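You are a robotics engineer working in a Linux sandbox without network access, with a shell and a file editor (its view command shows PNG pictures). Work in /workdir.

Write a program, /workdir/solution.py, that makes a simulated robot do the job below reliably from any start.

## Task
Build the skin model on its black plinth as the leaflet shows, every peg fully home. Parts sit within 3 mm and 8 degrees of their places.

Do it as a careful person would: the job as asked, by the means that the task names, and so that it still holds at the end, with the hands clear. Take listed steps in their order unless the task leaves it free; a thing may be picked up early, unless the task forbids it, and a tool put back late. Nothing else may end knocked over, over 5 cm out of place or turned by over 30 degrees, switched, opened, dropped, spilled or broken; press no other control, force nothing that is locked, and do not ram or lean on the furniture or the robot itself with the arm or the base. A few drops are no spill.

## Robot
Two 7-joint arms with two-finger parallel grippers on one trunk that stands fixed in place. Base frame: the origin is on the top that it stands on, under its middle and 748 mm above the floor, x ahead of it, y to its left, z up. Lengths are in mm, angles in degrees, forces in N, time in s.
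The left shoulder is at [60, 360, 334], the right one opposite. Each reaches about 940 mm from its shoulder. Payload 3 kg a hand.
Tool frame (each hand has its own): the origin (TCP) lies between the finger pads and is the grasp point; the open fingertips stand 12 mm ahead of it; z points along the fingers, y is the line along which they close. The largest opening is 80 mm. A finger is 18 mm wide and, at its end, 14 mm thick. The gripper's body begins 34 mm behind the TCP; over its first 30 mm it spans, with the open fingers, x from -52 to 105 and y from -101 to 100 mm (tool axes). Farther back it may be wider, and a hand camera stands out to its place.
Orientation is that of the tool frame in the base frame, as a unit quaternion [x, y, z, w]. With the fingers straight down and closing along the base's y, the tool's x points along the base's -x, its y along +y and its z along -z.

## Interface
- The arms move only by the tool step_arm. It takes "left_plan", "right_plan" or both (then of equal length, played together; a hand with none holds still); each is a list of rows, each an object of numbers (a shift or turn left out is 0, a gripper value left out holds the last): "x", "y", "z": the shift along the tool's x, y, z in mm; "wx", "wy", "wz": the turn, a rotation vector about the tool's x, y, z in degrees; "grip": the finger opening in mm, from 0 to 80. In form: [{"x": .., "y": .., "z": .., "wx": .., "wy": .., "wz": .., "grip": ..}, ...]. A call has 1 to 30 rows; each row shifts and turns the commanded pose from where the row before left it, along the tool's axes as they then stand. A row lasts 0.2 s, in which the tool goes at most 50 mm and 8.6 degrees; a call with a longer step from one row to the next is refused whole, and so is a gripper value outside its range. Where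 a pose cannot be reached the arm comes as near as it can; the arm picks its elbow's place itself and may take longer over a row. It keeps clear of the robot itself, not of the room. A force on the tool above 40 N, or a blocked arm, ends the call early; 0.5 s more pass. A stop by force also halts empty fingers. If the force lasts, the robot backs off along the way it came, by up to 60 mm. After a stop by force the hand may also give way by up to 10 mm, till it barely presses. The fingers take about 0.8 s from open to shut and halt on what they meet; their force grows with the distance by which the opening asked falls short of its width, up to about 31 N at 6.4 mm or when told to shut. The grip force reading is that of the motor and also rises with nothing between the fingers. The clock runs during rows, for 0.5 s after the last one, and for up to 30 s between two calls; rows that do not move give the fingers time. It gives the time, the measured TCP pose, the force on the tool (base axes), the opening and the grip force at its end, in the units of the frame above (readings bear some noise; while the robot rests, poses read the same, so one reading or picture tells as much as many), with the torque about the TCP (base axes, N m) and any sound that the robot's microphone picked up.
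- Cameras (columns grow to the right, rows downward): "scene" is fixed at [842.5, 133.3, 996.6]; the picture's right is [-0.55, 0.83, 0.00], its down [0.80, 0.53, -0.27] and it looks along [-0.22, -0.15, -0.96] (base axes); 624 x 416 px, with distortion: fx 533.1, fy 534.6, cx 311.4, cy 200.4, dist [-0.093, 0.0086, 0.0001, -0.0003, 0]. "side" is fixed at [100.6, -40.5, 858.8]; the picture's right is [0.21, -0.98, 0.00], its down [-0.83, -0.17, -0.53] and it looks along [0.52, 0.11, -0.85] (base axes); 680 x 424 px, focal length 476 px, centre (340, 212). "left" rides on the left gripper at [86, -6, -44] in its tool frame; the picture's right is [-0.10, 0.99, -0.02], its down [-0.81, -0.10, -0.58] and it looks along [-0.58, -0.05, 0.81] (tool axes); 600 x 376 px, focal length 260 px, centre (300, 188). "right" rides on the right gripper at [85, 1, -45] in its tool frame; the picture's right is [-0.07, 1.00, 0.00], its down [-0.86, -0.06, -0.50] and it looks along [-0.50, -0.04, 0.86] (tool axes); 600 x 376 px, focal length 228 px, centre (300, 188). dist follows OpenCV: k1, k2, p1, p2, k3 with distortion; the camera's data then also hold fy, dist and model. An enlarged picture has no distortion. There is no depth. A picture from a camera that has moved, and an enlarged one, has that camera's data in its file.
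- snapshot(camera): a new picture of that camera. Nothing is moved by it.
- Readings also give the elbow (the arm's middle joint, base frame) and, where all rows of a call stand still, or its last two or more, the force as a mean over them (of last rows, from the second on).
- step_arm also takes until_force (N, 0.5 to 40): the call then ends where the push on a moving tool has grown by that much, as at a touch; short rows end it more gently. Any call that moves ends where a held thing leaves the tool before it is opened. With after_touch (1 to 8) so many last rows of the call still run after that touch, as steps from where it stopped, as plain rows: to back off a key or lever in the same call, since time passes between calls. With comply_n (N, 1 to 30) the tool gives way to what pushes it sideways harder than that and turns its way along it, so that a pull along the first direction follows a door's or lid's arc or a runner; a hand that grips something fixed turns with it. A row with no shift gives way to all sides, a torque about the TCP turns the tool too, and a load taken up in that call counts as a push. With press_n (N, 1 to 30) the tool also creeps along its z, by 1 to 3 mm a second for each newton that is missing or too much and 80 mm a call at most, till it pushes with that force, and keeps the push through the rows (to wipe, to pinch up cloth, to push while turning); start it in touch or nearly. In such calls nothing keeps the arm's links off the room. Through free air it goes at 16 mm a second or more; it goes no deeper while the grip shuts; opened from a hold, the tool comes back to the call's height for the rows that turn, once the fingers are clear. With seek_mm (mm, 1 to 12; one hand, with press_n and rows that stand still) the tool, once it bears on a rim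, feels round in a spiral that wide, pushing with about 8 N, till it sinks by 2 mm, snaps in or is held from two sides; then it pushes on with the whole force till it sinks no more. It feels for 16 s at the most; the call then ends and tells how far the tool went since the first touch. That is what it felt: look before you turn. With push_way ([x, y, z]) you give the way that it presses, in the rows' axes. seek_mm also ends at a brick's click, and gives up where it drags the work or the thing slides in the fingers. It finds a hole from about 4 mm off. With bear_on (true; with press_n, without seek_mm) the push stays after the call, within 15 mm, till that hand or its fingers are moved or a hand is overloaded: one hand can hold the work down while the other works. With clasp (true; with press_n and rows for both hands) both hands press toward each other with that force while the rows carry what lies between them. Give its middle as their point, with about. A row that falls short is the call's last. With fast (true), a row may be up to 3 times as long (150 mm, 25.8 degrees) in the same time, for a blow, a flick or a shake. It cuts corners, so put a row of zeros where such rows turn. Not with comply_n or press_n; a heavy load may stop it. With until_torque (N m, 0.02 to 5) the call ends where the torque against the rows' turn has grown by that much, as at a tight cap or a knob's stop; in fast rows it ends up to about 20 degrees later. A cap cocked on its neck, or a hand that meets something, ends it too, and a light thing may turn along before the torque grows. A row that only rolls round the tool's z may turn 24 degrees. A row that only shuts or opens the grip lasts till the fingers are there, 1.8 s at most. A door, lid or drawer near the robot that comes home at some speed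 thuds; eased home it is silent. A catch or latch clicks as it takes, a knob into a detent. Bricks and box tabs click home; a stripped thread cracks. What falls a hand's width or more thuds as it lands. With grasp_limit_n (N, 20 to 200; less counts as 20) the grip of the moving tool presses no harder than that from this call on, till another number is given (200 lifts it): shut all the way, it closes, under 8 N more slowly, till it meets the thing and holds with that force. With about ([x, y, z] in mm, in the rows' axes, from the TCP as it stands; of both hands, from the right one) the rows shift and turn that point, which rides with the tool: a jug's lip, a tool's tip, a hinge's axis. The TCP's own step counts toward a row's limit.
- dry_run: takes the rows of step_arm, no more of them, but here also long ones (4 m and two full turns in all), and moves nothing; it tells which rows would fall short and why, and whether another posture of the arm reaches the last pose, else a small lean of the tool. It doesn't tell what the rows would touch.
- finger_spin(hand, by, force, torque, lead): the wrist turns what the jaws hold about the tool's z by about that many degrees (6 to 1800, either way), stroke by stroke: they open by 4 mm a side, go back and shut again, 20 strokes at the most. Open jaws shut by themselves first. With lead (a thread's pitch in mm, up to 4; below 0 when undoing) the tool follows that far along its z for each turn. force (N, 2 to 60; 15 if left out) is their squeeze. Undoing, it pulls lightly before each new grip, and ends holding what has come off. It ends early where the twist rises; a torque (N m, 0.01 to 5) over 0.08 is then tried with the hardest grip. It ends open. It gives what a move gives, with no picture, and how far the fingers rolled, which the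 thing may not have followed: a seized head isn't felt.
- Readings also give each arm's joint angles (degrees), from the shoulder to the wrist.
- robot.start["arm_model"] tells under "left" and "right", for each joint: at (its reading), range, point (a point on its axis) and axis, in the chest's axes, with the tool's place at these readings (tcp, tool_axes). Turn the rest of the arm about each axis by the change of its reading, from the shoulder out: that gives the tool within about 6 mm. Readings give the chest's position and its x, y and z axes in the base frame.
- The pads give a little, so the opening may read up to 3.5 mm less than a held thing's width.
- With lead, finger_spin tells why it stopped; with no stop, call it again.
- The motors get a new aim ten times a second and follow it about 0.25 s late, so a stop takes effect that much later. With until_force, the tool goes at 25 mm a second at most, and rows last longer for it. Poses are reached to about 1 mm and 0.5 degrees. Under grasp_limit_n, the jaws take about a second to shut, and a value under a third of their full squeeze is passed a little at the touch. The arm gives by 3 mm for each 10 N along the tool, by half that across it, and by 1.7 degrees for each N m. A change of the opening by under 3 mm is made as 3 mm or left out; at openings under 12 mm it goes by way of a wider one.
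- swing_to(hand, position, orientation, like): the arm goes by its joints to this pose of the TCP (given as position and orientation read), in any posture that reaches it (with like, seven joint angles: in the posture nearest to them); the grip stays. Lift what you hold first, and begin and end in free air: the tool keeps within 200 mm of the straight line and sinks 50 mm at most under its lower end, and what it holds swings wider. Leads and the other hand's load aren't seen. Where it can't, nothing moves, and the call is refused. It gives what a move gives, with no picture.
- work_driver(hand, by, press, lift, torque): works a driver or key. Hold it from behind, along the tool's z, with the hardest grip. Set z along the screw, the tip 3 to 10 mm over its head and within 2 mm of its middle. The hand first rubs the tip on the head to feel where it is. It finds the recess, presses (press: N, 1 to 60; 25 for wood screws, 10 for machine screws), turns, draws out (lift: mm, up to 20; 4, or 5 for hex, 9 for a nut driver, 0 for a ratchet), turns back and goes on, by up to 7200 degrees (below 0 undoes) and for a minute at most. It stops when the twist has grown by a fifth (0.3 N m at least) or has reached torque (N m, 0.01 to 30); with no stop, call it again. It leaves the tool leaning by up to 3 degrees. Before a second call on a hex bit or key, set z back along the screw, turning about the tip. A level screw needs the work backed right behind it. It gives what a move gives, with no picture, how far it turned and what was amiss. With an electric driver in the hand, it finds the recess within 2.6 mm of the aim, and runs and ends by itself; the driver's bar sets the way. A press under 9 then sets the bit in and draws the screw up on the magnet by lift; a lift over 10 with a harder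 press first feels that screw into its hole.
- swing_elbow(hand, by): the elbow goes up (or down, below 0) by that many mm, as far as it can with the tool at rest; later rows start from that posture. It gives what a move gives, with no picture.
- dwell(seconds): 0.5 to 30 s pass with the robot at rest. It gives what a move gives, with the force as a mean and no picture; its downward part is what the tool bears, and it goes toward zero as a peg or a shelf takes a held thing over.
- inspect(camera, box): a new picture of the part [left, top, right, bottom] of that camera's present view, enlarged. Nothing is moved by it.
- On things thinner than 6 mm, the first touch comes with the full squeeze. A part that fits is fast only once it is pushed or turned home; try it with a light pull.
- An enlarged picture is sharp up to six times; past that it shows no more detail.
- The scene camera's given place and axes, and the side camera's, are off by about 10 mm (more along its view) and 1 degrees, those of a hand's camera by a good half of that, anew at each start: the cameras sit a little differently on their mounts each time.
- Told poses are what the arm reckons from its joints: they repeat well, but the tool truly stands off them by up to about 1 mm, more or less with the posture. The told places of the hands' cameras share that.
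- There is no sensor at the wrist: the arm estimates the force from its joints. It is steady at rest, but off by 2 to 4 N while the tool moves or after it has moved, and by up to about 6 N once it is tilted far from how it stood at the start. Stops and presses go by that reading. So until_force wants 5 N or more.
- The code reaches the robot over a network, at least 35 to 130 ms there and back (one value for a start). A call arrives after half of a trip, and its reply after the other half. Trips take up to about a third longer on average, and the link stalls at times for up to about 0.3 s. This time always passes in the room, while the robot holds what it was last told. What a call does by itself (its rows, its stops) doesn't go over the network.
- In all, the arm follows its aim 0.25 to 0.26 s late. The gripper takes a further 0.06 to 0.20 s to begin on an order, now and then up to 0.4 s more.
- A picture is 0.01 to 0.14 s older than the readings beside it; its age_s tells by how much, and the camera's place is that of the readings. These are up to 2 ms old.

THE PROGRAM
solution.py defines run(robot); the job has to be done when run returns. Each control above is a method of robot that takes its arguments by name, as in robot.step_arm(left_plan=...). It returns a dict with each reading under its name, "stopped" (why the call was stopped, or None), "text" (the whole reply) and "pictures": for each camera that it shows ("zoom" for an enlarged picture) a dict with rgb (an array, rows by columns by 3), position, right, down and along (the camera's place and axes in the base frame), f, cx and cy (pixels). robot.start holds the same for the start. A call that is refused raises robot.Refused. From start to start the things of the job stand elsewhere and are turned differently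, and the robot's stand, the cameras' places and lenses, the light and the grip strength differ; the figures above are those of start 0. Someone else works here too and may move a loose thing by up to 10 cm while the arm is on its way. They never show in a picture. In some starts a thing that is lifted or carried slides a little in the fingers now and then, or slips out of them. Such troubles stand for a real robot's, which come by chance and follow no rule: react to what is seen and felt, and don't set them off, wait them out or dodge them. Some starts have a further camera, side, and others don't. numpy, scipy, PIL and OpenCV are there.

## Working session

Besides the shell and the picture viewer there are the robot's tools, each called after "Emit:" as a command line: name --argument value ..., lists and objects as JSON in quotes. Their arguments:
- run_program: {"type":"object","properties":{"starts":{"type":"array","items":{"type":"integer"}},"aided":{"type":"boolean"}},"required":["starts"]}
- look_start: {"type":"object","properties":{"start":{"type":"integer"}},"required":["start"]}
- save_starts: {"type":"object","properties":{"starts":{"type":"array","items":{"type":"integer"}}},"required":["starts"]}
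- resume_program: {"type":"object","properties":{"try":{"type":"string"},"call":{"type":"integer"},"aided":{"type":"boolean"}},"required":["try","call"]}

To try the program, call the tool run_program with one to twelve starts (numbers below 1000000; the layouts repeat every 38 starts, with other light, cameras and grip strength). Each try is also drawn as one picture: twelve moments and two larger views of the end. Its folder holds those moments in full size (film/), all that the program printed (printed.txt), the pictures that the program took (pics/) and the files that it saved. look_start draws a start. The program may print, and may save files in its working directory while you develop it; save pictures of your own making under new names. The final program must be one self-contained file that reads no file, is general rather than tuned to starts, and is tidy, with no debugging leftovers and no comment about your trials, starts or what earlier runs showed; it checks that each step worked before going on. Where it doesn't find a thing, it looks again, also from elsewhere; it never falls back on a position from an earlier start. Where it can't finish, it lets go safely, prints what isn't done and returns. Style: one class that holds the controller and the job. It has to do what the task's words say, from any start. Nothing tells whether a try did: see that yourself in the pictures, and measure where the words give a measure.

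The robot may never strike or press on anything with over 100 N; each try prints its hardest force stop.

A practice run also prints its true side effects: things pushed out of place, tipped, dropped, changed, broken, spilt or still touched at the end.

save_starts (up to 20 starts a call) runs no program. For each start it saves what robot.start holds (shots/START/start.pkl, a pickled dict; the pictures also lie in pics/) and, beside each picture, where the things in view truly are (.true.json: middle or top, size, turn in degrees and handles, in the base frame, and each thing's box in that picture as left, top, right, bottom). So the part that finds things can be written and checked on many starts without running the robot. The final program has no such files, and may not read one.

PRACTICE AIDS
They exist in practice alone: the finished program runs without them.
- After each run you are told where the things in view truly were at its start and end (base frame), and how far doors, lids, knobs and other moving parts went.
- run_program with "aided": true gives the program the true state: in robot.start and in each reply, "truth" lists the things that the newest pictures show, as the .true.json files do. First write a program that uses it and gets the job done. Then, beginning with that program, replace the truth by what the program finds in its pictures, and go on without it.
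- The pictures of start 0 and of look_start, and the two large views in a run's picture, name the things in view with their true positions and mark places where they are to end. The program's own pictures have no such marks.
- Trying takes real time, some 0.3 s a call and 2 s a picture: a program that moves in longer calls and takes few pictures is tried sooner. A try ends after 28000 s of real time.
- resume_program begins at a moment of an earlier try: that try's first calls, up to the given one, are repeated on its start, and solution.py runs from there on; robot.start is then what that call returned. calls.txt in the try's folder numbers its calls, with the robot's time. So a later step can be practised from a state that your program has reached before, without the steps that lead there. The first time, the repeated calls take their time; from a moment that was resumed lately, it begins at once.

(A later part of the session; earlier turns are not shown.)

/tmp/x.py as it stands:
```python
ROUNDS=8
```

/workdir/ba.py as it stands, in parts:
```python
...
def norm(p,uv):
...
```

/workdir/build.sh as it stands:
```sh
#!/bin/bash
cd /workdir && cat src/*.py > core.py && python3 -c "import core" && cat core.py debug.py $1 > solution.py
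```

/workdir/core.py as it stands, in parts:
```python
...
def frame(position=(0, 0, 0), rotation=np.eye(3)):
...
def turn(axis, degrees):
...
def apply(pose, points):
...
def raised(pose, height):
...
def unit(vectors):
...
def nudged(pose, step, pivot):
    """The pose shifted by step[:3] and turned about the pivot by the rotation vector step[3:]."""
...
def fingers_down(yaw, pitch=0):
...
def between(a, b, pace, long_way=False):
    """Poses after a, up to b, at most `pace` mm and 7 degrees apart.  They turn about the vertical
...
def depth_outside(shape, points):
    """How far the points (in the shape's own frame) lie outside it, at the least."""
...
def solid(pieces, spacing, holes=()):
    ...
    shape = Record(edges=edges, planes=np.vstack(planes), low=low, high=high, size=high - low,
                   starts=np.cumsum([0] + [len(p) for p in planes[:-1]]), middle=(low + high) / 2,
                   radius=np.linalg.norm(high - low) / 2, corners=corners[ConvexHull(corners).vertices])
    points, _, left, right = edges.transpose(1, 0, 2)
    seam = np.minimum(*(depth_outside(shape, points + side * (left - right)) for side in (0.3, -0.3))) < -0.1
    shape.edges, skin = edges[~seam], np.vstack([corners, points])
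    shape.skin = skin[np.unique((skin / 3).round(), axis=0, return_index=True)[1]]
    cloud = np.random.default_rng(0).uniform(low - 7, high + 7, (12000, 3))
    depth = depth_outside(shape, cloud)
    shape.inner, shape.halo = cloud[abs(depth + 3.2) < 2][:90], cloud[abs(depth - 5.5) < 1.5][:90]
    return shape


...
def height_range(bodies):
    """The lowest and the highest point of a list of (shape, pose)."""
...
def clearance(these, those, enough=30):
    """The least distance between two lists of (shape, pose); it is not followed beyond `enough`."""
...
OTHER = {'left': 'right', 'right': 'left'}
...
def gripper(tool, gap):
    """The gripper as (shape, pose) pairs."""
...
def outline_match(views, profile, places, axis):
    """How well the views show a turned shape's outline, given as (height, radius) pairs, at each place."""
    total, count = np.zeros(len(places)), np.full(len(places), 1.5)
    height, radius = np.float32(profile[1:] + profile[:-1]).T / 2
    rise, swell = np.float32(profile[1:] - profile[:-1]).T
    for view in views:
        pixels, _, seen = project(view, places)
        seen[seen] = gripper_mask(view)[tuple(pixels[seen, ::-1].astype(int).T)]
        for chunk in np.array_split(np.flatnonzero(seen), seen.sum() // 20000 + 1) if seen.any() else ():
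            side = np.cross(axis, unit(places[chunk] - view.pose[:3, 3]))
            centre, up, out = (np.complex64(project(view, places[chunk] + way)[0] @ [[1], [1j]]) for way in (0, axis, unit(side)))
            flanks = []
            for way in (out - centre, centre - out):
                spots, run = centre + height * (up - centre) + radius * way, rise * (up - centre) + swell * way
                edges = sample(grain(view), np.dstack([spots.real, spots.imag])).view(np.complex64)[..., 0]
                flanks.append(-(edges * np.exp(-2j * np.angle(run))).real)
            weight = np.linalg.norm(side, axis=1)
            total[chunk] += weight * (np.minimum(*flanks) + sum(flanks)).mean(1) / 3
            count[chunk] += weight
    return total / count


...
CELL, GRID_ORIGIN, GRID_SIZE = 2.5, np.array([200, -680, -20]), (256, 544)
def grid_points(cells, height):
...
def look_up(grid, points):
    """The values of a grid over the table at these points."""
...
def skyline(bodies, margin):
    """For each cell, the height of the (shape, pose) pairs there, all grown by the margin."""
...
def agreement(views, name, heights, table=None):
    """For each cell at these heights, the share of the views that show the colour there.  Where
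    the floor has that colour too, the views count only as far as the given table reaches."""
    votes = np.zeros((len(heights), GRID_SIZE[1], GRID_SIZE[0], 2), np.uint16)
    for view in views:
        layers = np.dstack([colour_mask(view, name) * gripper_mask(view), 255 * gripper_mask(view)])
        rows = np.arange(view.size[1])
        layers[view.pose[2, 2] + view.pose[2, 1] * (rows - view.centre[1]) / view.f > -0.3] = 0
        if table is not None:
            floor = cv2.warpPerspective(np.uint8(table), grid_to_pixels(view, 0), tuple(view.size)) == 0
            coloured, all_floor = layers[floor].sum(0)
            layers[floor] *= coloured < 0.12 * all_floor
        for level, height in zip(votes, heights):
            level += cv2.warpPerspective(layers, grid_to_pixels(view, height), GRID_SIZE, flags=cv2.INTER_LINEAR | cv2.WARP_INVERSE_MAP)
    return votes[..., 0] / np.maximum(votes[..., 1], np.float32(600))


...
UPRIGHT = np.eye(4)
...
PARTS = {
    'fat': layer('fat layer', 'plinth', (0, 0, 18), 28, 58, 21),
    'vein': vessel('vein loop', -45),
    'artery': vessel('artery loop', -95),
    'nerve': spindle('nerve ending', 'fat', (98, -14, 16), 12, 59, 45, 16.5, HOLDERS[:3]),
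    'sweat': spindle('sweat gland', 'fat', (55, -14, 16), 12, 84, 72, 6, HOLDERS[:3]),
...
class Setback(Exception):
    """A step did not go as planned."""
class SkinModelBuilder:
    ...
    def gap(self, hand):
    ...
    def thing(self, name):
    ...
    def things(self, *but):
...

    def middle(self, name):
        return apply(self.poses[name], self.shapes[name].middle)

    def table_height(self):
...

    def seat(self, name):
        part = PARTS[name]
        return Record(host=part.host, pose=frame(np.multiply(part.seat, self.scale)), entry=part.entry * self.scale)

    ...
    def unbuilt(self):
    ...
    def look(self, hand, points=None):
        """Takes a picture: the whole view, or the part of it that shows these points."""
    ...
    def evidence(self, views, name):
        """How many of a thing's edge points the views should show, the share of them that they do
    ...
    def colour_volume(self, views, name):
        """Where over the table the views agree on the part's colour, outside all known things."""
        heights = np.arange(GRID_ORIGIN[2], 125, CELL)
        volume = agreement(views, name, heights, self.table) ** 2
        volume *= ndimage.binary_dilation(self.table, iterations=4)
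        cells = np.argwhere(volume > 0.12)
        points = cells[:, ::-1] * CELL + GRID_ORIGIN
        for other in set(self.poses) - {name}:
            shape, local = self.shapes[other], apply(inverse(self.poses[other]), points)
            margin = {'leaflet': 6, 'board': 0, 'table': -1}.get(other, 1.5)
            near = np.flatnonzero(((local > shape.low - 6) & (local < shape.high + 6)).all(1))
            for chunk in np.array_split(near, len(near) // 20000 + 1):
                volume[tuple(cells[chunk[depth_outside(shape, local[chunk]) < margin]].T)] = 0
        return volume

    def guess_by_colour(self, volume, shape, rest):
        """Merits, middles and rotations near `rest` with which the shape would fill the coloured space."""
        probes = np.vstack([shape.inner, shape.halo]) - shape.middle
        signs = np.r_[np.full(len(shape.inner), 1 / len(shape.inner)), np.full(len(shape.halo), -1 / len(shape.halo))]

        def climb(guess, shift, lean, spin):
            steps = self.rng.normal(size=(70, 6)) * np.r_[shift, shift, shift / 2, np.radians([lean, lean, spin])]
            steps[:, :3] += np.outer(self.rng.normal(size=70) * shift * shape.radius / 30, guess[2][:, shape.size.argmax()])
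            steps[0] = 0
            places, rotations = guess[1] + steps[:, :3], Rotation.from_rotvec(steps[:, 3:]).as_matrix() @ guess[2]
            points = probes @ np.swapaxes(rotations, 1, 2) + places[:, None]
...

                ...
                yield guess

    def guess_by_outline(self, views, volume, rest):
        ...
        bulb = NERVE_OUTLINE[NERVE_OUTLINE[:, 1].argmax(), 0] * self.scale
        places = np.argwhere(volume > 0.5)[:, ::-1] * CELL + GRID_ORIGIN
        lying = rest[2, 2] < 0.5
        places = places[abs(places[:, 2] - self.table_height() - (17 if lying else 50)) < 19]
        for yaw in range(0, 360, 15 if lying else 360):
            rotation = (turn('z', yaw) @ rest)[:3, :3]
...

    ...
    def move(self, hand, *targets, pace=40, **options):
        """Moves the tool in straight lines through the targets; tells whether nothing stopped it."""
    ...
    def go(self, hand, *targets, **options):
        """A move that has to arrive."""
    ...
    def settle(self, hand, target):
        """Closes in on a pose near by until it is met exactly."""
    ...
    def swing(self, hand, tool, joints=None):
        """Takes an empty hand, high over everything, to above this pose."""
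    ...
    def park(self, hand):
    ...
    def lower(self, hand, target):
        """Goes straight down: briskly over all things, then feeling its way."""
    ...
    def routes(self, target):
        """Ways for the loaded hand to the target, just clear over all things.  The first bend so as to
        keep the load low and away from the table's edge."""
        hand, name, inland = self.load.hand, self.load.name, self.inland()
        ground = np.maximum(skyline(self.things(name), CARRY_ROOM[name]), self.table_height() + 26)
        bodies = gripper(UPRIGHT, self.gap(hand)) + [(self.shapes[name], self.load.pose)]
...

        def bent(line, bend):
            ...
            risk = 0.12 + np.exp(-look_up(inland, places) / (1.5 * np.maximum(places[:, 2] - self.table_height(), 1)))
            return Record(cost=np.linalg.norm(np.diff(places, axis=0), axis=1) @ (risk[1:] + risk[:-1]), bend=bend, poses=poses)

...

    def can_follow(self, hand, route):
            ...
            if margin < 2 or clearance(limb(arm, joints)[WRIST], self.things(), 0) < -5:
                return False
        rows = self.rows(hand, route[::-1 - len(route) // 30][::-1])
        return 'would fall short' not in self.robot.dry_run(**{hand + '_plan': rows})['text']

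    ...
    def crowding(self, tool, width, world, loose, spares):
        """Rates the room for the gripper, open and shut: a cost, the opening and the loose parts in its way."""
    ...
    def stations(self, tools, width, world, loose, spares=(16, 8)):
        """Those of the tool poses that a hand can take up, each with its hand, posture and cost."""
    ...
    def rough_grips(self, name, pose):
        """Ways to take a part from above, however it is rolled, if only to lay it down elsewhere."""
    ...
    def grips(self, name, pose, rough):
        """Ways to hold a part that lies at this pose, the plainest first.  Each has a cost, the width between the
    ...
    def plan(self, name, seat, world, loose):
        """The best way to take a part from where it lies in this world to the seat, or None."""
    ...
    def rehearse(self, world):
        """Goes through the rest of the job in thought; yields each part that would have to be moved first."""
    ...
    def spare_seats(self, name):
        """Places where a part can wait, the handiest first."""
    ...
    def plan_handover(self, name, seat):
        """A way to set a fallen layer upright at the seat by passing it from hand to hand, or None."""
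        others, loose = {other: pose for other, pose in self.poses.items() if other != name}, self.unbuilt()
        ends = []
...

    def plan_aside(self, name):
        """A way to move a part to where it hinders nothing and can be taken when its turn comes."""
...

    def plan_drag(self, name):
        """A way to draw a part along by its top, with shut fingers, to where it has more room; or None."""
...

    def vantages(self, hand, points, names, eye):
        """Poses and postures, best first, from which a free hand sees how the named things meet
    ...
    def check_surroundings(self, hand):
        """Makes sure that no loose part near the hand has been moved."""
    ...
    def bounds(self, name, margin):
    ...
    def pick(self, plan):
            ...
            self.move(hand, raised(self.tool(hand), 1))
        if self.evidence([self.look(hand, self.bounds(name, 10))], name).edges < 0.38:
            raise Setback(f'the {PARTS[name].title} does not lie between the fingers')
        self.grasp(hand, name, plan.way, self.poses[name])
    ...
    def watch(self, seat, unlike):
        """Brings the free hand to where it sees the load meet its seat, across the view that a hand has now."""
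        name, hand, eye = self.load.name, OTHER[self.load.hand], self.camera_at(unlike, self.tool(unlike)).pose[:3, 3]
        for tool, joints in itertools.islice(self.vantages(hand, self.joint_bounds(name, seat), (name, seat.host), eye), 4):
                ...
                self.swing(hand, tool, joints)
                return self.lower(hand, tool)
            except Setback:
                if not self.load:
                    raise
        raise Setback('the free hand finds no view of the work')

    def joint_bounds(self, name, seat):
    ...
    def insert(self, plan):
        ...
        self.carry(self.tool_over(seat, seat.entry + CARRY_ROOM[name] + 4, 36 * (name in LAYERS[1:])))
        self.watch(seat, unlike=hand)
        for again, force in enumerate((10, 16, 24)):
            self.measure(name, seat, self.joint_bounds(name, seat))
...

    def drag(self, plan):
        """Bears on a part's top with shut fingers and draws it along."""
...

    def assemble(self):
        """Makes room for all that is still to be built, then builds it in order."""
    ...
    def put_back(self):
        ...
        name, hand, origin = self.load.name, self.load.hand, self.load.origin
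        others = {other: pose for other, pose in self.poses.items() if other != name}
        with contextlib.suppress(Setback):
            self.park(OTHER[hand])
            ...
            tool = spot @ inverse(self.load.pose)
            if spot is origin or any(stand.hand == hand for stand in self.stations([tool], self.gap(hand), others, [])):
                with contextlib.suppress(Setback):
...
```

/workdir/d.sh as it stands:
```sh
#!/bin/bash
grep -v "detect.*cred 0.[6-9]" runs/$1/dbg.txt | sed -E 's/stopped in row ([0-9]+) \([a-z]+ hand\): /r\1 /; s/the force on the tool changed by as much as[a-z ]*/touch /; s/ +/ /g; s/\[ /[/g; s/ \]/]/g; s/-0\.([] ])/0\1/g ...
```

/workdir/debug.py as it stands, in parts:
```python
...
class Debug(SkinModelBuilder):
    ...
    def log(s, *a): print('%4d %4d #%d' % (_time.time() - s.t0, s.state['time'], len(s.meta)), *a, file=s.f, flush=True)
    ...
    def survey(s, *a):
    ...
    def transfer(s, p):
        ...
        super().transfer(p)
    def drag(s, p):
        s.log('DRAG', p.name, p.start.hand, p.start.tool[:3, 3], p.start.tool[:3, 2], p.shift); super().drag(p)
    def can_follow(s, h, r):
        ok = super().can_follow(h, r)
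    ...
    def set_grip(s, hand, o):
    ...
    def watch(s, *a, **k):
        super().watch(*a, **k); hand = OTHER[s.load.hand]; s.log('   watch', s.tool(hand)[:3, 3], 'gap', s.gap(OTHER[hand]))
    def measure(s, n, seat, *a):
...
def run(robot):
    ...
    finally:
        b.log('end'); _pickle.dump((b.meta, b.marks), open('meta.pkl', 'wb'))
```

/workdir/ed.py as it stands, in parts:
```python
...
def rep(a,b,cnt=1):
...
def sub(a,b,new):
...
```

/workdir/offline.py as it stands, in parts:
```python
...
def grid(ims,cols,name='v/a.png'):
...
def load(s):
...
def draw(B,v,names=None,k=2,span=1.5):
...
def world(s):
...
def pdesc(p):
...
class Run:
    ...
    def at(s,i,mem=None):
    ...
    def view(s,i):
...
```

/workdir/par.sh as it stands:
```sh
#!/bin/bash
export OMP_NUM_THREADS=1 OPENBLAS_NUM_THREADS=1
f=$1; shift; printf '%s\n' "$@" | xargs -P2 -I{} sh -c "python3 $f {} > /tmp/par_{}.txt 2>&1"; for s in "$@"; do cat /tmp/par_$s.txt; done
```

View /workdir/v/a.png

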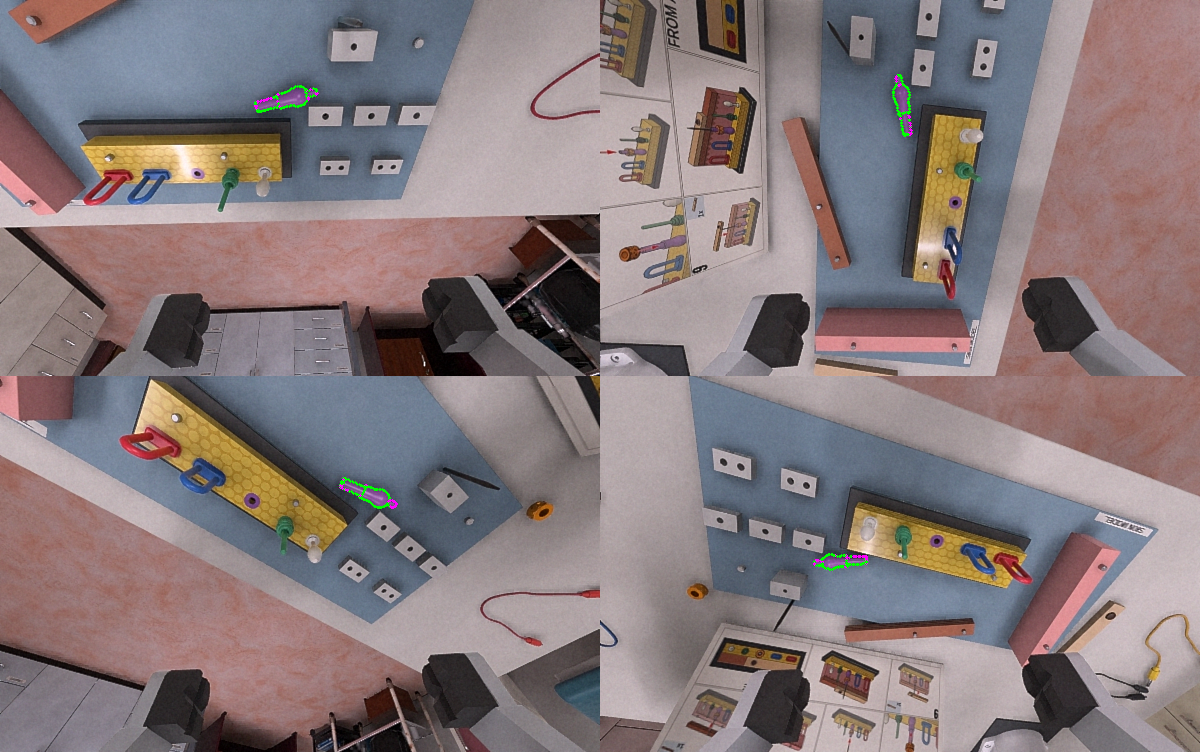

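```bash
cd /workdir && cat > a.py <<'EOF'
from offline import *
R=Run('018_start14'); B=R.at(121,R.marks[2][2]); n='follicle'
for m in B.poses: print(m,B.middle(m).round(),end='; ')
print()
others={o:p for o,p in B.poses.items() if o!=n}
for way in B.grips(n,B.poses[n],True):
    c=B.crowding(way.tools[0],way.width,others,B.unbuilt(),(16,8))
    if way.slack: print(round(way.cost,2),round(way.width,1),way.tools[0][:3,3].round(),c.in_way,[(s.hand,round(s.cost,1)) for s in B.stations(way.tools,way.width,others,B.unbuilt())])
for seat in list(B.spare_seats(n))[:8]:
    p=B.plan(n,seat,B.poses,B.unbuilt()); P=B.poses[seat.host]@seat.pose
    print(P[:2,3].round(),pdesc(p), p and list(B.rehearse(dict(B.poses,**{n:P}))))
EOF
python3 a.py
```

```text
board [554.  36.  -0.]; holders [559. 261.  21.]; plinth [591.  34.  16.]; table [  0.   0. -34.]; leaflet [252. 144. 129.]; dermis [ 532. -172.   36.]; fat [591.  34.  37.]; epidermis [419.  29.  15.]; vein [602.  -9.  68.]; artery [599. -55.  68.]; sweat [608.  84.  74.]; oil [425. 377.   3.]; hair [462. 220.  48.]; nerve [610. 124.  63.]; horny [ 468. -302.    4.]; follicle [533. 158.  14.]; 
3.0 17.9 [534. 158.  18.] {'plinth', 'fat'} []
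3.0 17.9 [534. 158.  18.] {'plinth', 'fat'} []
3.6 21.2 [532. 165.  17.] {'board', 'plinth', 'fat'} []
3.6 15.4 [535. 151.  19.] {'plinth', 'nerve', 'fat'} []
3.6 15.4 [535. 151.  19.] {'plinth', 'nerve', 'fat'} []
3.6 21.2 [532. 165.  17.] {'board', 'plinth', 'fat'} []
4.0 17.9 [534. 158.  21.] {'plinth'} []
4.0 17.9 [534. 158.  21.] {'plinth'} []
4.2 21.2 [530. 172.  18.] {'holders', 'fat'} []
4.2 15.4 [537. 144.  18.] {'plinth', 'nerve', 'fat'} []
4.2 15.4 [537. 144.  18.] {'plinth', 'nerve', 'fat'} []
4.2 21.2 [530. 172.  18.] {'holders'} []
4.6 21.2 [532. 165.  20.] {'plinth', 'fat'} []
4.6 15.4 [535. 150.  22.] {'plinth', 'nerve', 'fat'} []
4.6 15.4 [535. 150.  22.] {'plinth', 'nerve', 'fat'} []
4.6 21.2 [532. 165.  20.] {'plinth'} []
5.0 17.9 [534. 157.  24.] {'plinth'} []
5.0 17.9 [534. 157.  24.] {'plinth'} []
5.1 20.2 [528. 183.  20.] {'holders', 'fat'} []
5.1 11.1 [539. 133.  19.] {'plinth', 'nerve', 'fat'} []
5.1 11.1 [539. 133.  19.] {'plinth', 'nerve', 'fat'} []
5.1 20.2 [528. 183.  20.] {'holders'} []
5.2 21.2 [531. 172.  21.] {'holders'} []
5.2 15.4 [537. 143.  21.] {'plinth', 'nerve', 'fat'} []
5.2 15.4 [537. 143.  21.] {'plinth', 'nerve', 'fat'} []
5.2 21.2 [531. 172.  21.] {'holders'} []
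5.6 21.2 [532. 165.  23.] {'plinth'} []
5.6 21.2 [532. 165.  23.] {'plinth'} []
6.1 20.2 [528. 183.  23.] {'holders'} []
6.1 11.1 [539. 133.  22.] {'plinth', 'nerve', 'fat'} []
6.1 11.1 [539. 133.  22.] {'plinth', 'nerve', 'fat'} []
6.1 20.2 [528. 183.  23.] {'holders'} []
6.2 21.2 [531. 172.  24.] {'holders'} []
6.2 21.2 [531. 172.  24.] {'holders'} []
7.1 20.2 [528. 182.  26.] {'holders'} []
7.1 20.2 [528. 182.  26.] {'holders'} []
[563. 316.] None None
[559. 261.] None None
[556. 205.] None None
[648. 371.] None None
[602. 387.] None None
[613. 385.] None None
[608. 385.] None None
[656. 354.] None None
```

```bash
cd /workdir && for s in 0 19; do echo == $s; ./d.sh 018_start$s | grep -B7 -A4 "passed its limit"; done; echo == 16; ./d.sh 018_start16 | grep -B12 -A8 "no view"; echo == 18;  ./d.sh 018_start18 | sed -n '/PLAN vein/,/PLAN artery/p' | grep -v meas; echo == 0; ./d.sh 018_start0 | grep -B5 -A4 "between the"
```

```text
== 0
#20 SETBACK the epidermis layer does not lie between the fingers
#20 survey
#36 still epidermis False .26
#36 surveyed; missing [] next 'fat'
#36 PLAN epidermis->table l c6.6 x-9 z29 p12 o23/23 [350.9 199.4 2.4]
#37 close [.2 -.9 .1 -1 0 -.1] .91
#39 close [0 -.3 1.1 .5 .2 .1] .83
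#39 stop left r8 the force on the tool passed its limit at 40 [352.4 189.8 20.7] [-1.5 -1.2 0]
#40 grasp 6.1 7.4 ev .74 175
#40 stop left r13 touch [401.5 469.3 21.5] [-1.6 -.1 -.7]
#41 close [0 1 -.4 -.3 -.2 .1] .93
#41 PLAN horny->table l c0.3 x0 z14 p0 o43/43 [461.6 58.1 6.9]
== 19
#49 grasp 6.3 6.7 ev .80 151
#49 stop left r20 the held thing left the tool; the commanded [650 -46.7 94.7] [.3 .1 0]
#49 SETBACK the artery loop slipped out of the fingers [650 -47 95] [400 -540 330]
#49 survey
#65 surveyed; missing [] next 'artery'
#65 DRAG artery right [644.2 19.4 33.9] [0 0 -1] [112.8 -41 0]
#66 stop right r7 touch [644.8 19.2 31.9] [.9 .2 1.8]
#66 stop right r5 the force on the tool passed its limit at 40 [660.5 14.2 31.8] [1.3 -2 1]
#66 survey
#82 still artery False .25
#82 surveyed; missing [] next 'artery'
#82 DRAG artery left [650.5 19.7 33.9] [0 0 -1] [68.9 -57.9 0]
#83 stop left r8 touch [650.3 18.7 31.7] [-.3 -.5 .7]
#83 stop left r9 the force on the tool passed its limit at 40 [677 -2.9 31.5] [.6 .6 1.5]
#83 survey
#99 still artery False .14
#99 surveyed; missing [] next 'artery'
#99 PLAN artery->table rR c6.7 x0 z34 p90 o34/42 [661.3 33.1 13.6]
== 16
#220 meas [-.8 -.1 .2 .1 -.1 0] seat [-.6 0 1.2 .3 -.2 .1] .94
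#222 meas [-.4 .5 -.2 -.5 .1 0] seat [-1 .5 1 -.2 0 .1] .95
#222 PLAN epidermis->dermis l c4.5 x-18 z19 p25 o44/44 [404 34.9 11]
#223 close [.2 .3 -.1 -.2 -.1 0] .88
#225 close [-.1 .2 .2 .2 -.1 0] .90
#226 grasp 27.5 28.0 ev .84 89
#226 watch [632 -210.8 264.9] gap 27.5
#228 meas [3.5 .6 -.9 -.1 -.1 -.4] seat [3.3 36.7 31.4 .3 0 -.7] .78
#230 meas [-2 -.5 .4 0 .5 .4] seat [-2.1 -.5 14.7 -.1 .4 .3] .87
#230 stop left r5 touch [565.3 25 129.7] [-1.7 .5 2.2]
#232 meas [-.2 .3 -.1 0 -.1 -.1] seat [.5 0 6.4 -.1 -.1 .1] .84
#234 meas [-.2 0 -.2 .1 .1 .1] seat [.3 -.3 21.7 0 0 .2] .85
#235 SETBACK the free hand finds no view of the work [565 24 137] [632 -211 265]
#235 stop left r13 touch [404 53.2 18.4] [2.4 .4 -1.7]
#235 survey
#251 still follicle True .46
#251 surveyed; missing [] next 'epidermis'
#251 PLAN epidermis->dermis r c4.7 x-18 z19 p25 o44/44 [404.1 34.9 11.3]
#252 close [1 .1 0 .5 .5 -.1] .89
#254 close [-.2 -.6 .3 -1 -.5 0] .84
#255 grasp 27.5 28.0 ev .71 98
== 18
#33 PLAN vein->fat l c9.6 x0 z50 p70 o41/41 [544.9 388.3 5.6]
#34 close [.2 .1 .6 .3 0 -.6] .92
#36 close [-.1 -.5 -.1 -1.8 .9 -.2] .74
#36 stop left r8 touch [536.8 404.6 15.5] [-.4 -.2 .6]
#37 SETBACK the vein loop does not lie between the fingers
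#37 survey
#53 surveyed; missing [] next 'vein'
#53 PLAN vein->fat l c10.7 x-0 z50 p45 o41/41 [544.6 388.5 5.5]
#54 close [0 -.3 0 -.8 .1 .1] .84
#56 close [-.3 .2 0 0 0 .8] .85
#56 stop left r7 touch [537.6 403.5 15.8] [-.2 3.1 -.1]
#57 grasp 21.9 25.4 ev .82 202
#57 route refused
#57 route refused
#57 route refused
#57 route refused
#57 route refused
#57 route refused
#57 route refused
#57 route refused
#57 route refused
#57 route refused
#57 SETBACK there is no way to carry the vein loop
#57 stop left r10 touch [537.6 403.8 16.6] [-.3 2 .2]
#57 survey
#73 surveyed; missing [] next 'vein'
#73 PLAN vein->fat l c11.5 x0 z50 p70 o41/41 [544.8 388.2 5.6]
#74 close [-.2 .1 .5 .3 .1 -.3] .91
#76 close [0 -.5 -.1 -1.3 1 -.2] .70
#76 stop left r7 touch [537 404.3 15.3] [.4 2.1 .4]
#77 grasp 21.6 25.4 ev .46 97
#77 watch [643.9 -198.4 190.7] gap 21.6
#81 stop left r11 touch [587.7 -24.7 90.8] [1.3 3.5 -1.6]
#85 PLAN artery->fat l c0.4 x0 z60 p0 o23/23 [695.3 200.9 34]
== 0
#16 surveyed; missing [] next 'fat'
#16 PLAN epidermis->table r c7.2 x-9 z29 p12 o23/23 [371.9 200.2 7]
#17 close [-.3 0 .3 -.1 .2 0] .93
#19 close [0 -.1 .3 .4 -.1 0] .84
#19 stop right r9 touch [367 191.3 20.6] [.1 .7 .3]
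#20 SETBACK the epidermis layer does not lie between the fingers
#20 survey
#36 still epidermis False .26
#36 surveyed; missing [] next 'fat'
#36 PLAN epidermis->table l c6.6 x-9 z29 p12 o23/23 [350.9 199.4 2.4]
```

```bash
cd /workdir && cat > a.py <<'EOF'
from offline import *
R=Run('018_start18'); ims=[]
for i in (35,36,56,76):
    v=R.view(i); B=R.B; ims.append(cv2.resize(draw(B,v,['vein'],k=1),(600,376))); print(B.evidence([v],'vein'))
grid(ims,2)
EOF
python3 a.py; grep -h "grasp" runs/01[68]*/dbg.txt | sed -E 's/.*ev //' | sort -n | head -12 | tr '\n' ';'
```

```text
namespace(count=171, edges=np.float64(0.4040654841526666), colour=np.float64(0.9444085341560972))
namespace(count=91, edges=np.float64(0.3257129995623543), colour=np.float64(0.7517792327375508))
namespace(count=202, edges=np.float64(0.8244268836785302), colour=np.float64(0.9751777639100839))
namespace(count=97, edges=np.float64(0.4646050571788969), colour=np.float64(0.7385455474634713))
0.45 65;0.46 97;0.49 127;0.54 46;0.56 138;0.59 169;0.60 55;0.61 143;0.62 100;0.63 121;0.63 211;0.65 162;
```

View /workdir/v/a.png

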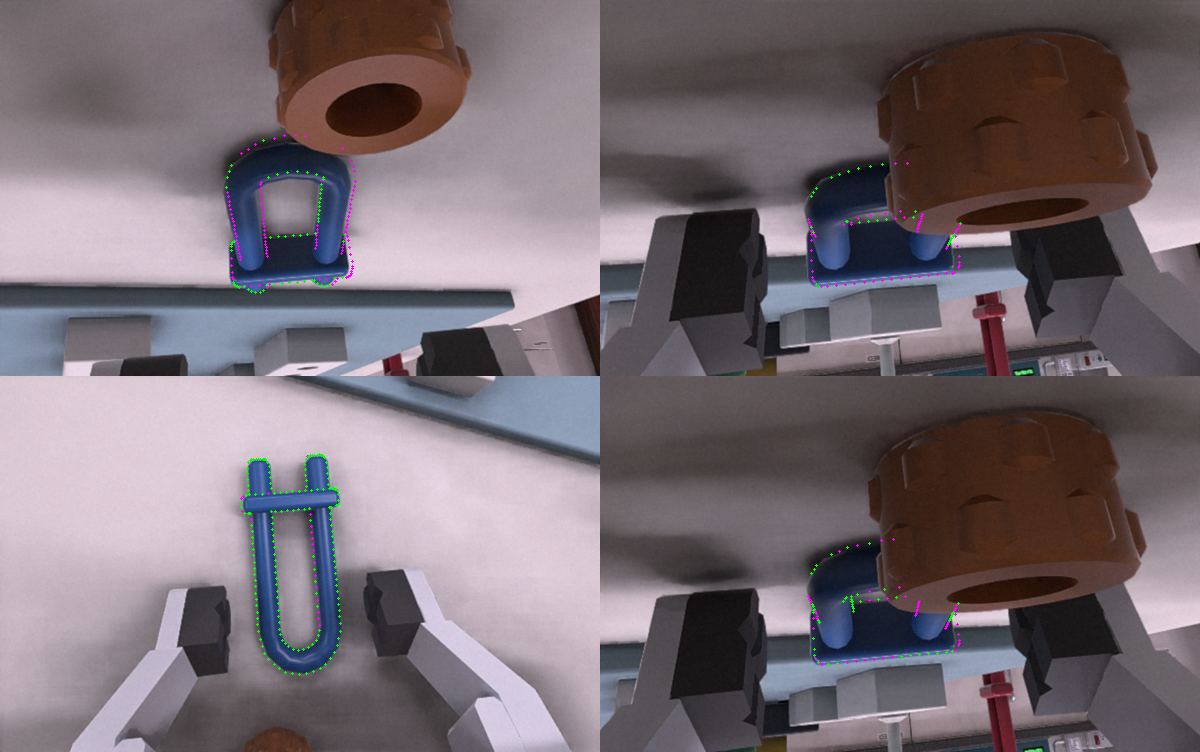

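```bash
cd /workdir && cat > a.py <<'EOF'
from ed import *
sub('    def plan_drag(self, name):','    def vantages(','''    def shoves(self, name):
        """Ways to push a part over the table: a frame whose x is the line of the push, and the part's
        motion for each length of it.  Pushed off its middle, a part turns about its far end."""
        shape, middle = self.shapes[name], self.middle(name)
        half = self.poses[name][:3, shape.size.argmax()] * (1, 1, 0) * shape.size.max() / 2
        heading, lengths = np.degrees(np.arctan2(half[1], half[0])), (12, 24, 36, 50, 70, 95, 125, 160, 200)
        for angle in range(0, 360, 30) if name == 'oil' else (0, 8, -8, 90, -90, 180, 172, -172):
            line = frame(middle) @ turn('z', heading + angle)
            yield line, {length: frame(length * line[:3, 0]) for length in lengths if length < 3.5 * shape.radius}
        for angle, end, share in itertools.product((90, -90), (half, -half), (0.4, 0.7, 0.9)):
            line, lever = frame(middle + share * end) @ turn('z', heading + angle), (1 + share) * end
            spin = np.r_[0, 0, 0, np.cross(lever, line[:3, 0])] / (lever @ lever + 1)
            yield line, {length: nudged(UPRIGHT, length * spin, middle - end) for length in lengths if length ** 2 < 0.4 * lever @ lever}

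    def pushers(self, name, line):
        """Stations, best first, at which the shut fingers stand just behind a part on the line of a push."""
        (bottom, top), tools = height_range(self.thing(name)), []
        skin = apply(inverse(line) @ self.poses[name], self.shapes[name].skin)
        for tip in np.arange(bottom + 1.8, min(top - 2, bottom + 27), 2.8) - line[2, 3]:
            lane = skin[(abs(skin[:, 1]) < 6) & (skin[:, 2] > tip + 1.5), 0]
            for yaw, pitch in itertools.product(range(0, 360, 45), (0, 25, -25)) if len(lane) else ():
                tool = line @ frame((lane.min() - 25, 0, tip + abs(pitch) / 9)) @ fingers_down(yaw, pitch) @ frame((0, 0, -12))
                for _ in range(3):
                    tool = frame(line[:3, 0] * (clearance(gripper(tool, 0)[1:], self.thing(name)) - 2.5)) @ tool
                tools.append(tool)
        return sorted(self.stations(tools, 0, self.poses, [], spares=[0]),
                      key=lambda stand: stand.cost + stand.tool[2, 3] / 5 - 3 * abs(line[:3, 0] @ stand.tool[:3, :2]).max())

    def plan_push(self, name):
        """A way to push a part to where it can be taken, or at least has more room; or None."""
        shape, pose, others, inland = self.shapes[name], self.poses[name], self.without(name), self.inland()
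        room, grips = self.open_ground(name), [way for way in self.rough_grips(name, pose) if way.cost < 4.3]

        def ease(motion):
            takers = [self.stations([motion @ way.tools[0]], way.width, others, [], spares=[16]) for way in grips[::2] + grips[1:2]]
            return 25 * np.sqrt(sum(map(bool, takers))) + min(look_up(room, apply(motion, self.middle(name))), 90) / 2

        def leeway(motion):
            return clearance([(shape, motion @ raised(pose, 3))], self.things(name), 2)

        options, at_rest = [], ease(UPRIGHT)
        for line, motions in self.shoves(name):
            gains = {}
            for length, motion in motions.items():
                if leeway(motion) < leeway(UPRIGHT) - 1 or look_up(inland, apply(motion, self.middle(name)) + 40 * line[:3, 0]) < 20:
                    break
                gains[length] = ease(motion) - at_rest - length / 8
            lengths = [length for length in sorted(gains, key=gains.get, reverse=True) if gains[length] > 1]
            options += [(gains[lengths[0]], line, lengths)] if lengths else []
        for _, line, lengths in sorted(options, key=lambda option: -option[0]):
            for length, start in itertools.product(lengths[:3], self.pushers(name, line)[:25]):
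                path = between(start.tool, frame(line[:3, 0] * (length + 3)) @ start.tool, 10)
                if sum(stand.hand == start.hand for stand in self.stations(path, 0, others, [], spares=[0])) == len(path):
                    return Record(name=name, start=start, end=path[-1])
        return None

''')
sub('    def drag(self, plan):','    def assemble(','''    def push(self, plan):
        """Sets the shut fingers down behind a part and pushes it along."""
        hand, tool = plan.start.hand, plan.start.tool
        self.failures.append(plan.start)
        self.park(OTHER[hand])
        self.swing(hand, tool, plan.start.joints)
        self.check_surroundings(hand)
        self.set_grip(hand, 0)
        self.lower(hand, raised(tool, 25))
        self.settle(hand, raised(tool, 22))
        self.go(hand, raised(tool, 4), until_force=7)
        self.move(hand, raised(tool, -1.5), pace=1.5, until_force=7)
        start = raised(self.tool(hand), 1.3)
        self.move(hand, start)
        self.move(hand, frame((plan.end - tool)[:3, 3]) @ start, pace=4, until_force=8)
        self.move(hand, frame(3 * unit((tool - plan.end)[:3, 3])) @ self.tool(hand))
        self.park(hand)

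    def set_aside(self, name, waiting=()):
        """Moves a part out of the way, and before it any that keep the hand from it."""
        plan = self.plan_aside(name)
        if plan and plan.in_way and not plan.in_way & set(waiting):
            return self.set_aside(min(plan.in_way), (name, *waiting))
        if plan and not plan.in_way:
            return self.transfer(plan)
        plan = self.plan_push(name)
        if plan:
            self.push(plan)
            return self.survey()
        distances = {other: clearance(self.thing(name), self.thing(other), 120) for other in self.unbuilt()
                     if other in self.poses and other not in (name, *waiting)}
        if len(waiting) > 1 or min(distances.values(), default=120) >= 120:
            raise Setback(f'there is no room to take hold of the {PARTS[name].title}')
        self.set_aside(min(distances, key=distances.get), (name, *waiting))

''')
rep('''    def middle(self, name):''','''    def without(self, name):
        return {other: pose for other, pose in self.poses.items() if other != name}

    def middle(self, name):''')
rep('''    def seat(self, name):''','''    def open_ground(self, name):
        """For each grid cell, how far it lies from all that stands on table and board, but for one part."""
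        return ndimage.distance_transform_edt(skyline(self.things(name), 0) < self.table_height() + 10) * CELL

    def seat(self, name):''')
rep("others, loose = {other: pose for other, pose in self.poses.items() if other != name}, self.unbuilt()","others, loose = self.without(name), self.unbuilt()")
rep('''        others = {other: pose for other, pose in self.poses.items() if other != name}
        with contextlib''','''        with contextlib''')
rep("self.stations([tool], self.gap(hand), others, [])","self.stations([tool], self.gap(hand), self.without(name), [])")
# routes
rep('''keep the load low and away from the table's edge."""
        hand, name, inland = self.load.hand, self.load.name, self.inland()
''','''keep the load low, over open ground and away from the table's edge."""
        hand, name = self.load.hand, self.load.name
        inland, room = self.inland(), self.open_ground(name)
''')
rep('''            return Record(cost=np.linalg.norm(np.diff(places''','''            risk += 0.15 * np.exp(-look_up(room, places) / 30)
            return Record(cost=np.linalg.norm(np.diff(places''')
# check between the fingers
rep('''        if self.evidence([self.look(hand, self.bounds(name, 10))], name).edges < 0.38:
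''','''        seen = self.evidence([self.look(hand, self.bounds(name, 10))], name)
        if seen.edges + seen.colour / 4 < 0.42:
''')
# watch
rep('''        """Brings the free hand to where it sees the load meet its seat, across the view that a hand has now."""''',
'''        """Brings the free hand to where it sees the load meet its seat, across the view that a hand
        has now; tells whether there is such a place."""''')
rep('''                return self.lower(hand, tool)
''','''                self.lower(hand, tool)
                return True
''')
rep('''        raise Setback('the free hand finds no view of the work')
''','''        return False
''')
rep('''        self.watch(seat, unlike=hand)
''','''        if not self.watch(seat, unlike=hand):
            raise Setback('the free hand finds no view of the work')
''')
# memory
rep("seen.sum() // 20000 + 1","seen.sum() // 5000 + 1")
sub('''        volume = agreement(views, name, heights, self.table) ** 2''','''    def guess_by_colour''','''        volume = agreement(views, name, heights, self.table)
        volume *= volume * ndimage.binary_dilation(self.table, iterations=4)
        for level, height in zip(volume, heights):
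            cells = np.argwhere(level > 0.12)
            points = grid_points(cells, height)
            for other, pose in self.without(name).items():
                shape, local = self.shapes[other], apply(inverse(pose), points)
                margin = {'leaflet': 6, 'board': 0, 'table': -1}.get(other, 1.5)
                near = np.flatnonzero(((local > shape.low - 6) & (local < shape.high + 6)).all(1))
                level[tuple(cells[near[depth_outside(shape, local[near]) < margin]].T)] = 0
        return volume

''')
rep('''    return votes[..., 0] / np.maximum(votes[..., 1], np.float32(600))''','''    return np.divide(votes[..., 0], np.maximum(votes[..., 1], 600), dtype=np.float32)''')
rep('''        places = np.argwhere(volume > 0.5)[:, ::-1] * CELL + GRID_ORIGIN
        lying = rest[2, 2] < 0.5
        places = places[abs(places[:, 2] - self.table_height() - (17 if lying else 50)) < 19]
''','''        lying, heights = rest[2, 2] < 0.5, np.arange(len(volume)) * CELL + GRID_ORIGIN[2]
        places = np.vstack([grid_points(np.argwhere(level > 0.5), height) for level, height in zip(volume, heights)
                            if abs(height - self.table_height() - (17 if lying else 50)) < 19])
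''')
rep('''    depth = depth_outside(shape, cloud)
''','''    depth = np.concatenate([depth_outside(shape, some) for some in np.split(cloud, 12)])
''')
s=open('debug.py').read()
i=s.index('    def drag(s, p):'); j=s.index('    def can_follow')
s=s[:i]+'''    def push(s, p):
        s.log('PUSH', p.name, p.start.hand, p.start.tool[:3, 3], p.start.tool[:3, 2], (p.end - p.start.tool)[:3, 3]); super().push(p)
'''+s[j:]
s=s.replace("super().watch(*a, **k); hand = OTHER[s.load.hand]; s.log('   watch', s.tool(hand)[:3, 3], 'gap', s.gap(OTHER[hand]))","r = super().watch(*a, **k); hand = OTHER[s.load.hand]; s.log('   watch', s.tool(hand)[:3, 3], 'gap', s.gap(OTHER[hand]), *([] if r else ['NO VIEW'])); return r")
s=s.replace("b.log('end');","import resource; b.log('end', resource.getrusage(0).ru_maxrss >> 10, 'MB', int(_time.process_time()), 'cpu');")
open('debug.py','w').write(s)
EOF
python3 a.py && ./build.sh /tmp/x.py && cat > t2.py <<'EOF'
from offline import *
import sys
def rig(B,out):
    def tr(p):
        B.poses[p.name]=B.poses[p.seat.host]@p.seat.pose
        aside=p.seat.host in('table','holders')
        if aside or p.cost>5.9: out.append(pdesc(p)+('->%s'%B.middle(p.name)[:2].round() if aside else ''))
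    def dr(p):
        sh=(p.end-p.start.tool)[:3,3]; L=round(np.linalg.norm(sh)-3)
        line,m=min(((l,m) for l,m in B.shoves(p.name) if l[:3,0]@K.unit(sh)>.9999 and L in m),key=lambda o:abs((p.start.tool-o[0])[:3,3]@o[0][:3,1]))
        out.append('PUSH %s %s %s off%.0f z%.0f'%(p.name,p.start.hand[0],sh[:2].round(),np.linalg.norm(line[:3,3]-B.middle(p.name)),K.height_range(K.gripper(p.start.tool,0))[0]-K.height_range(B.thing(p.name))[0]))
        B.poses[p.name]=m[L]@B.poses[p.name]
    B.transfer=tr; B.push=dr; B.survey=lambda:0
def sim(B,tag=''):
    t=time.time(); out=[]; rig(B,out)
    try: B.assemble()
    except K.Setback as e: out.append('FAIL '+str(e))
    print(tag,'%.0fs'%(time.time()-t),'; '.join(out),flush=True)
if __name__=='__main__':
    for s in sys.argv[1:]:
        if ':' in s:
            d,i=s.split(':'); R=Run(d); m=[m for m in R.marks if m[1]<=int(i)][-1]; sim(R.at(m[1],m[2]),s)
        else: sim(world(int(s)),s)
EOF
./par.sh t2.py 018_start15:40 018_start14:121 018_start19:65 014_start6:283 018_start15:187
```

```text
018_start15:40 64s PUSH horny r [-73.   5.] off0 z10; horny r c7.2 x-0 z16 p25 o16/16 
018_start14:121 53s PUSH follicle l [-38.  -8.] off0 z16; follicle lR c7.3 x3 z11 p90 o16/16 ->[619. 402.]; follicle l c6.0 x-6 z63 p45 o16/16 
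018_start19:65 39s nerve l c0.1 x0 z43 p0 o16/16 ->[560. 296.]; FAIL there is no room to take hold of the artery loop
014_start6:283 90s PUSH oil l [-31. -24.] off0 z19; oil l c10.0 x13 z14 p78 o16/16 
018_start15:187 60s PUSH horny r [-15. -71.] off0 z5; horny r c8.5 x-0 z16 p12 o8/16 
```

```bash
cd /workdir && cat >> offline.py <<'EOF'
def topview(B,c,extra=(),r=170,k=1.2):
    im=np.zeros((int(2*r*k),)*2+(3,),np.uint8); px=lambda p:np.int32(np.c_[c[1]-p[:,1]+r,c[0]-p[:,0]+r]*k)
    cv2.fillConvexPoly(im,cv2.convexHull(px(K.grid_points(np.argwhere(B.table),0))),(200,200,200))
    col={'board':(130,160,190),'holders':(250,250,250),'plinth':(40,40,40),'fat':(220,200,40),'dermis':(230,150,150),'epidermis':(190,110,70),'horny':(220,190,140),'artery':(220,20,20),'vein':(30,60,220),'nerve':(255,255,220),'sweat':(20,170,80),'follicle':(150,70,190),'oil':(240,140,0),'hair':(0,0,0),'leaflet':(160,160,160)}
    def pieces(sh,P):
        pts=sh.skin; h=np.maximum.reduceat(pts@sh.planes[:,:3].T+sh.planes[:,3],sh.starts,axis=-1)
        return [cv2.convexHull(px(K.apply(P,pts[m<.05]))) for m in h.T if (m<.05).any()]
    for n in col:
        if n in B.poses:
            for h in pieces(B.shapes[n],B.poses[n]): cv2.fillConvexPoly(im,h,col[n]); cv2.polylines(im,[h],True,tuple(int(v*.7) for v in col[n]))
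    for sh,P in extra:
        for h in pieces(sh,P)[:1]: cv2.polylines(im,[h],True,(255,0,255))
    return im
def marked(s):
    d,i=s.split(':'); R=Run(d); m=[m for m in R.marks if m[1]<=int(i)][-1]; return R.at(min(m[1],len(R.meta)),m[2])
EOF
cat > a.py <<'EOF'
from offline import *
ims=[]
for s,n in (('018_start19:65','artery'),('018_start15:40','horny'),('014_start6:283','dermis')):
    B=marked(s); ims.append(topview(B,B.middle(n))); print(B.poses[n][:3].round(2))
grid(ims,3); print([m[1] for m in Run('014_start6').marks])
EOF
python3 a.py
```

```text
[[ -0.99   0.01  -0.16 646.54]
 [ -0.16   0.05   0.99   5.19]
 [  0.01   1.    -0.05  14.82]]
[[ -0.06   1.     0.02 463.4 ]
 [ -1.    -0.06  -0.   -70.87]
 [ -0.    -0.02   1.    -1.41]]
[[  0.97  -0.23  -0.01 503.84]
 [  0.23   0.97   0.01 -94.69]
 [  0.    -0.01   1.     3.25]]
[16, 35, 143, 181, 231, 299, 315, 331]
```

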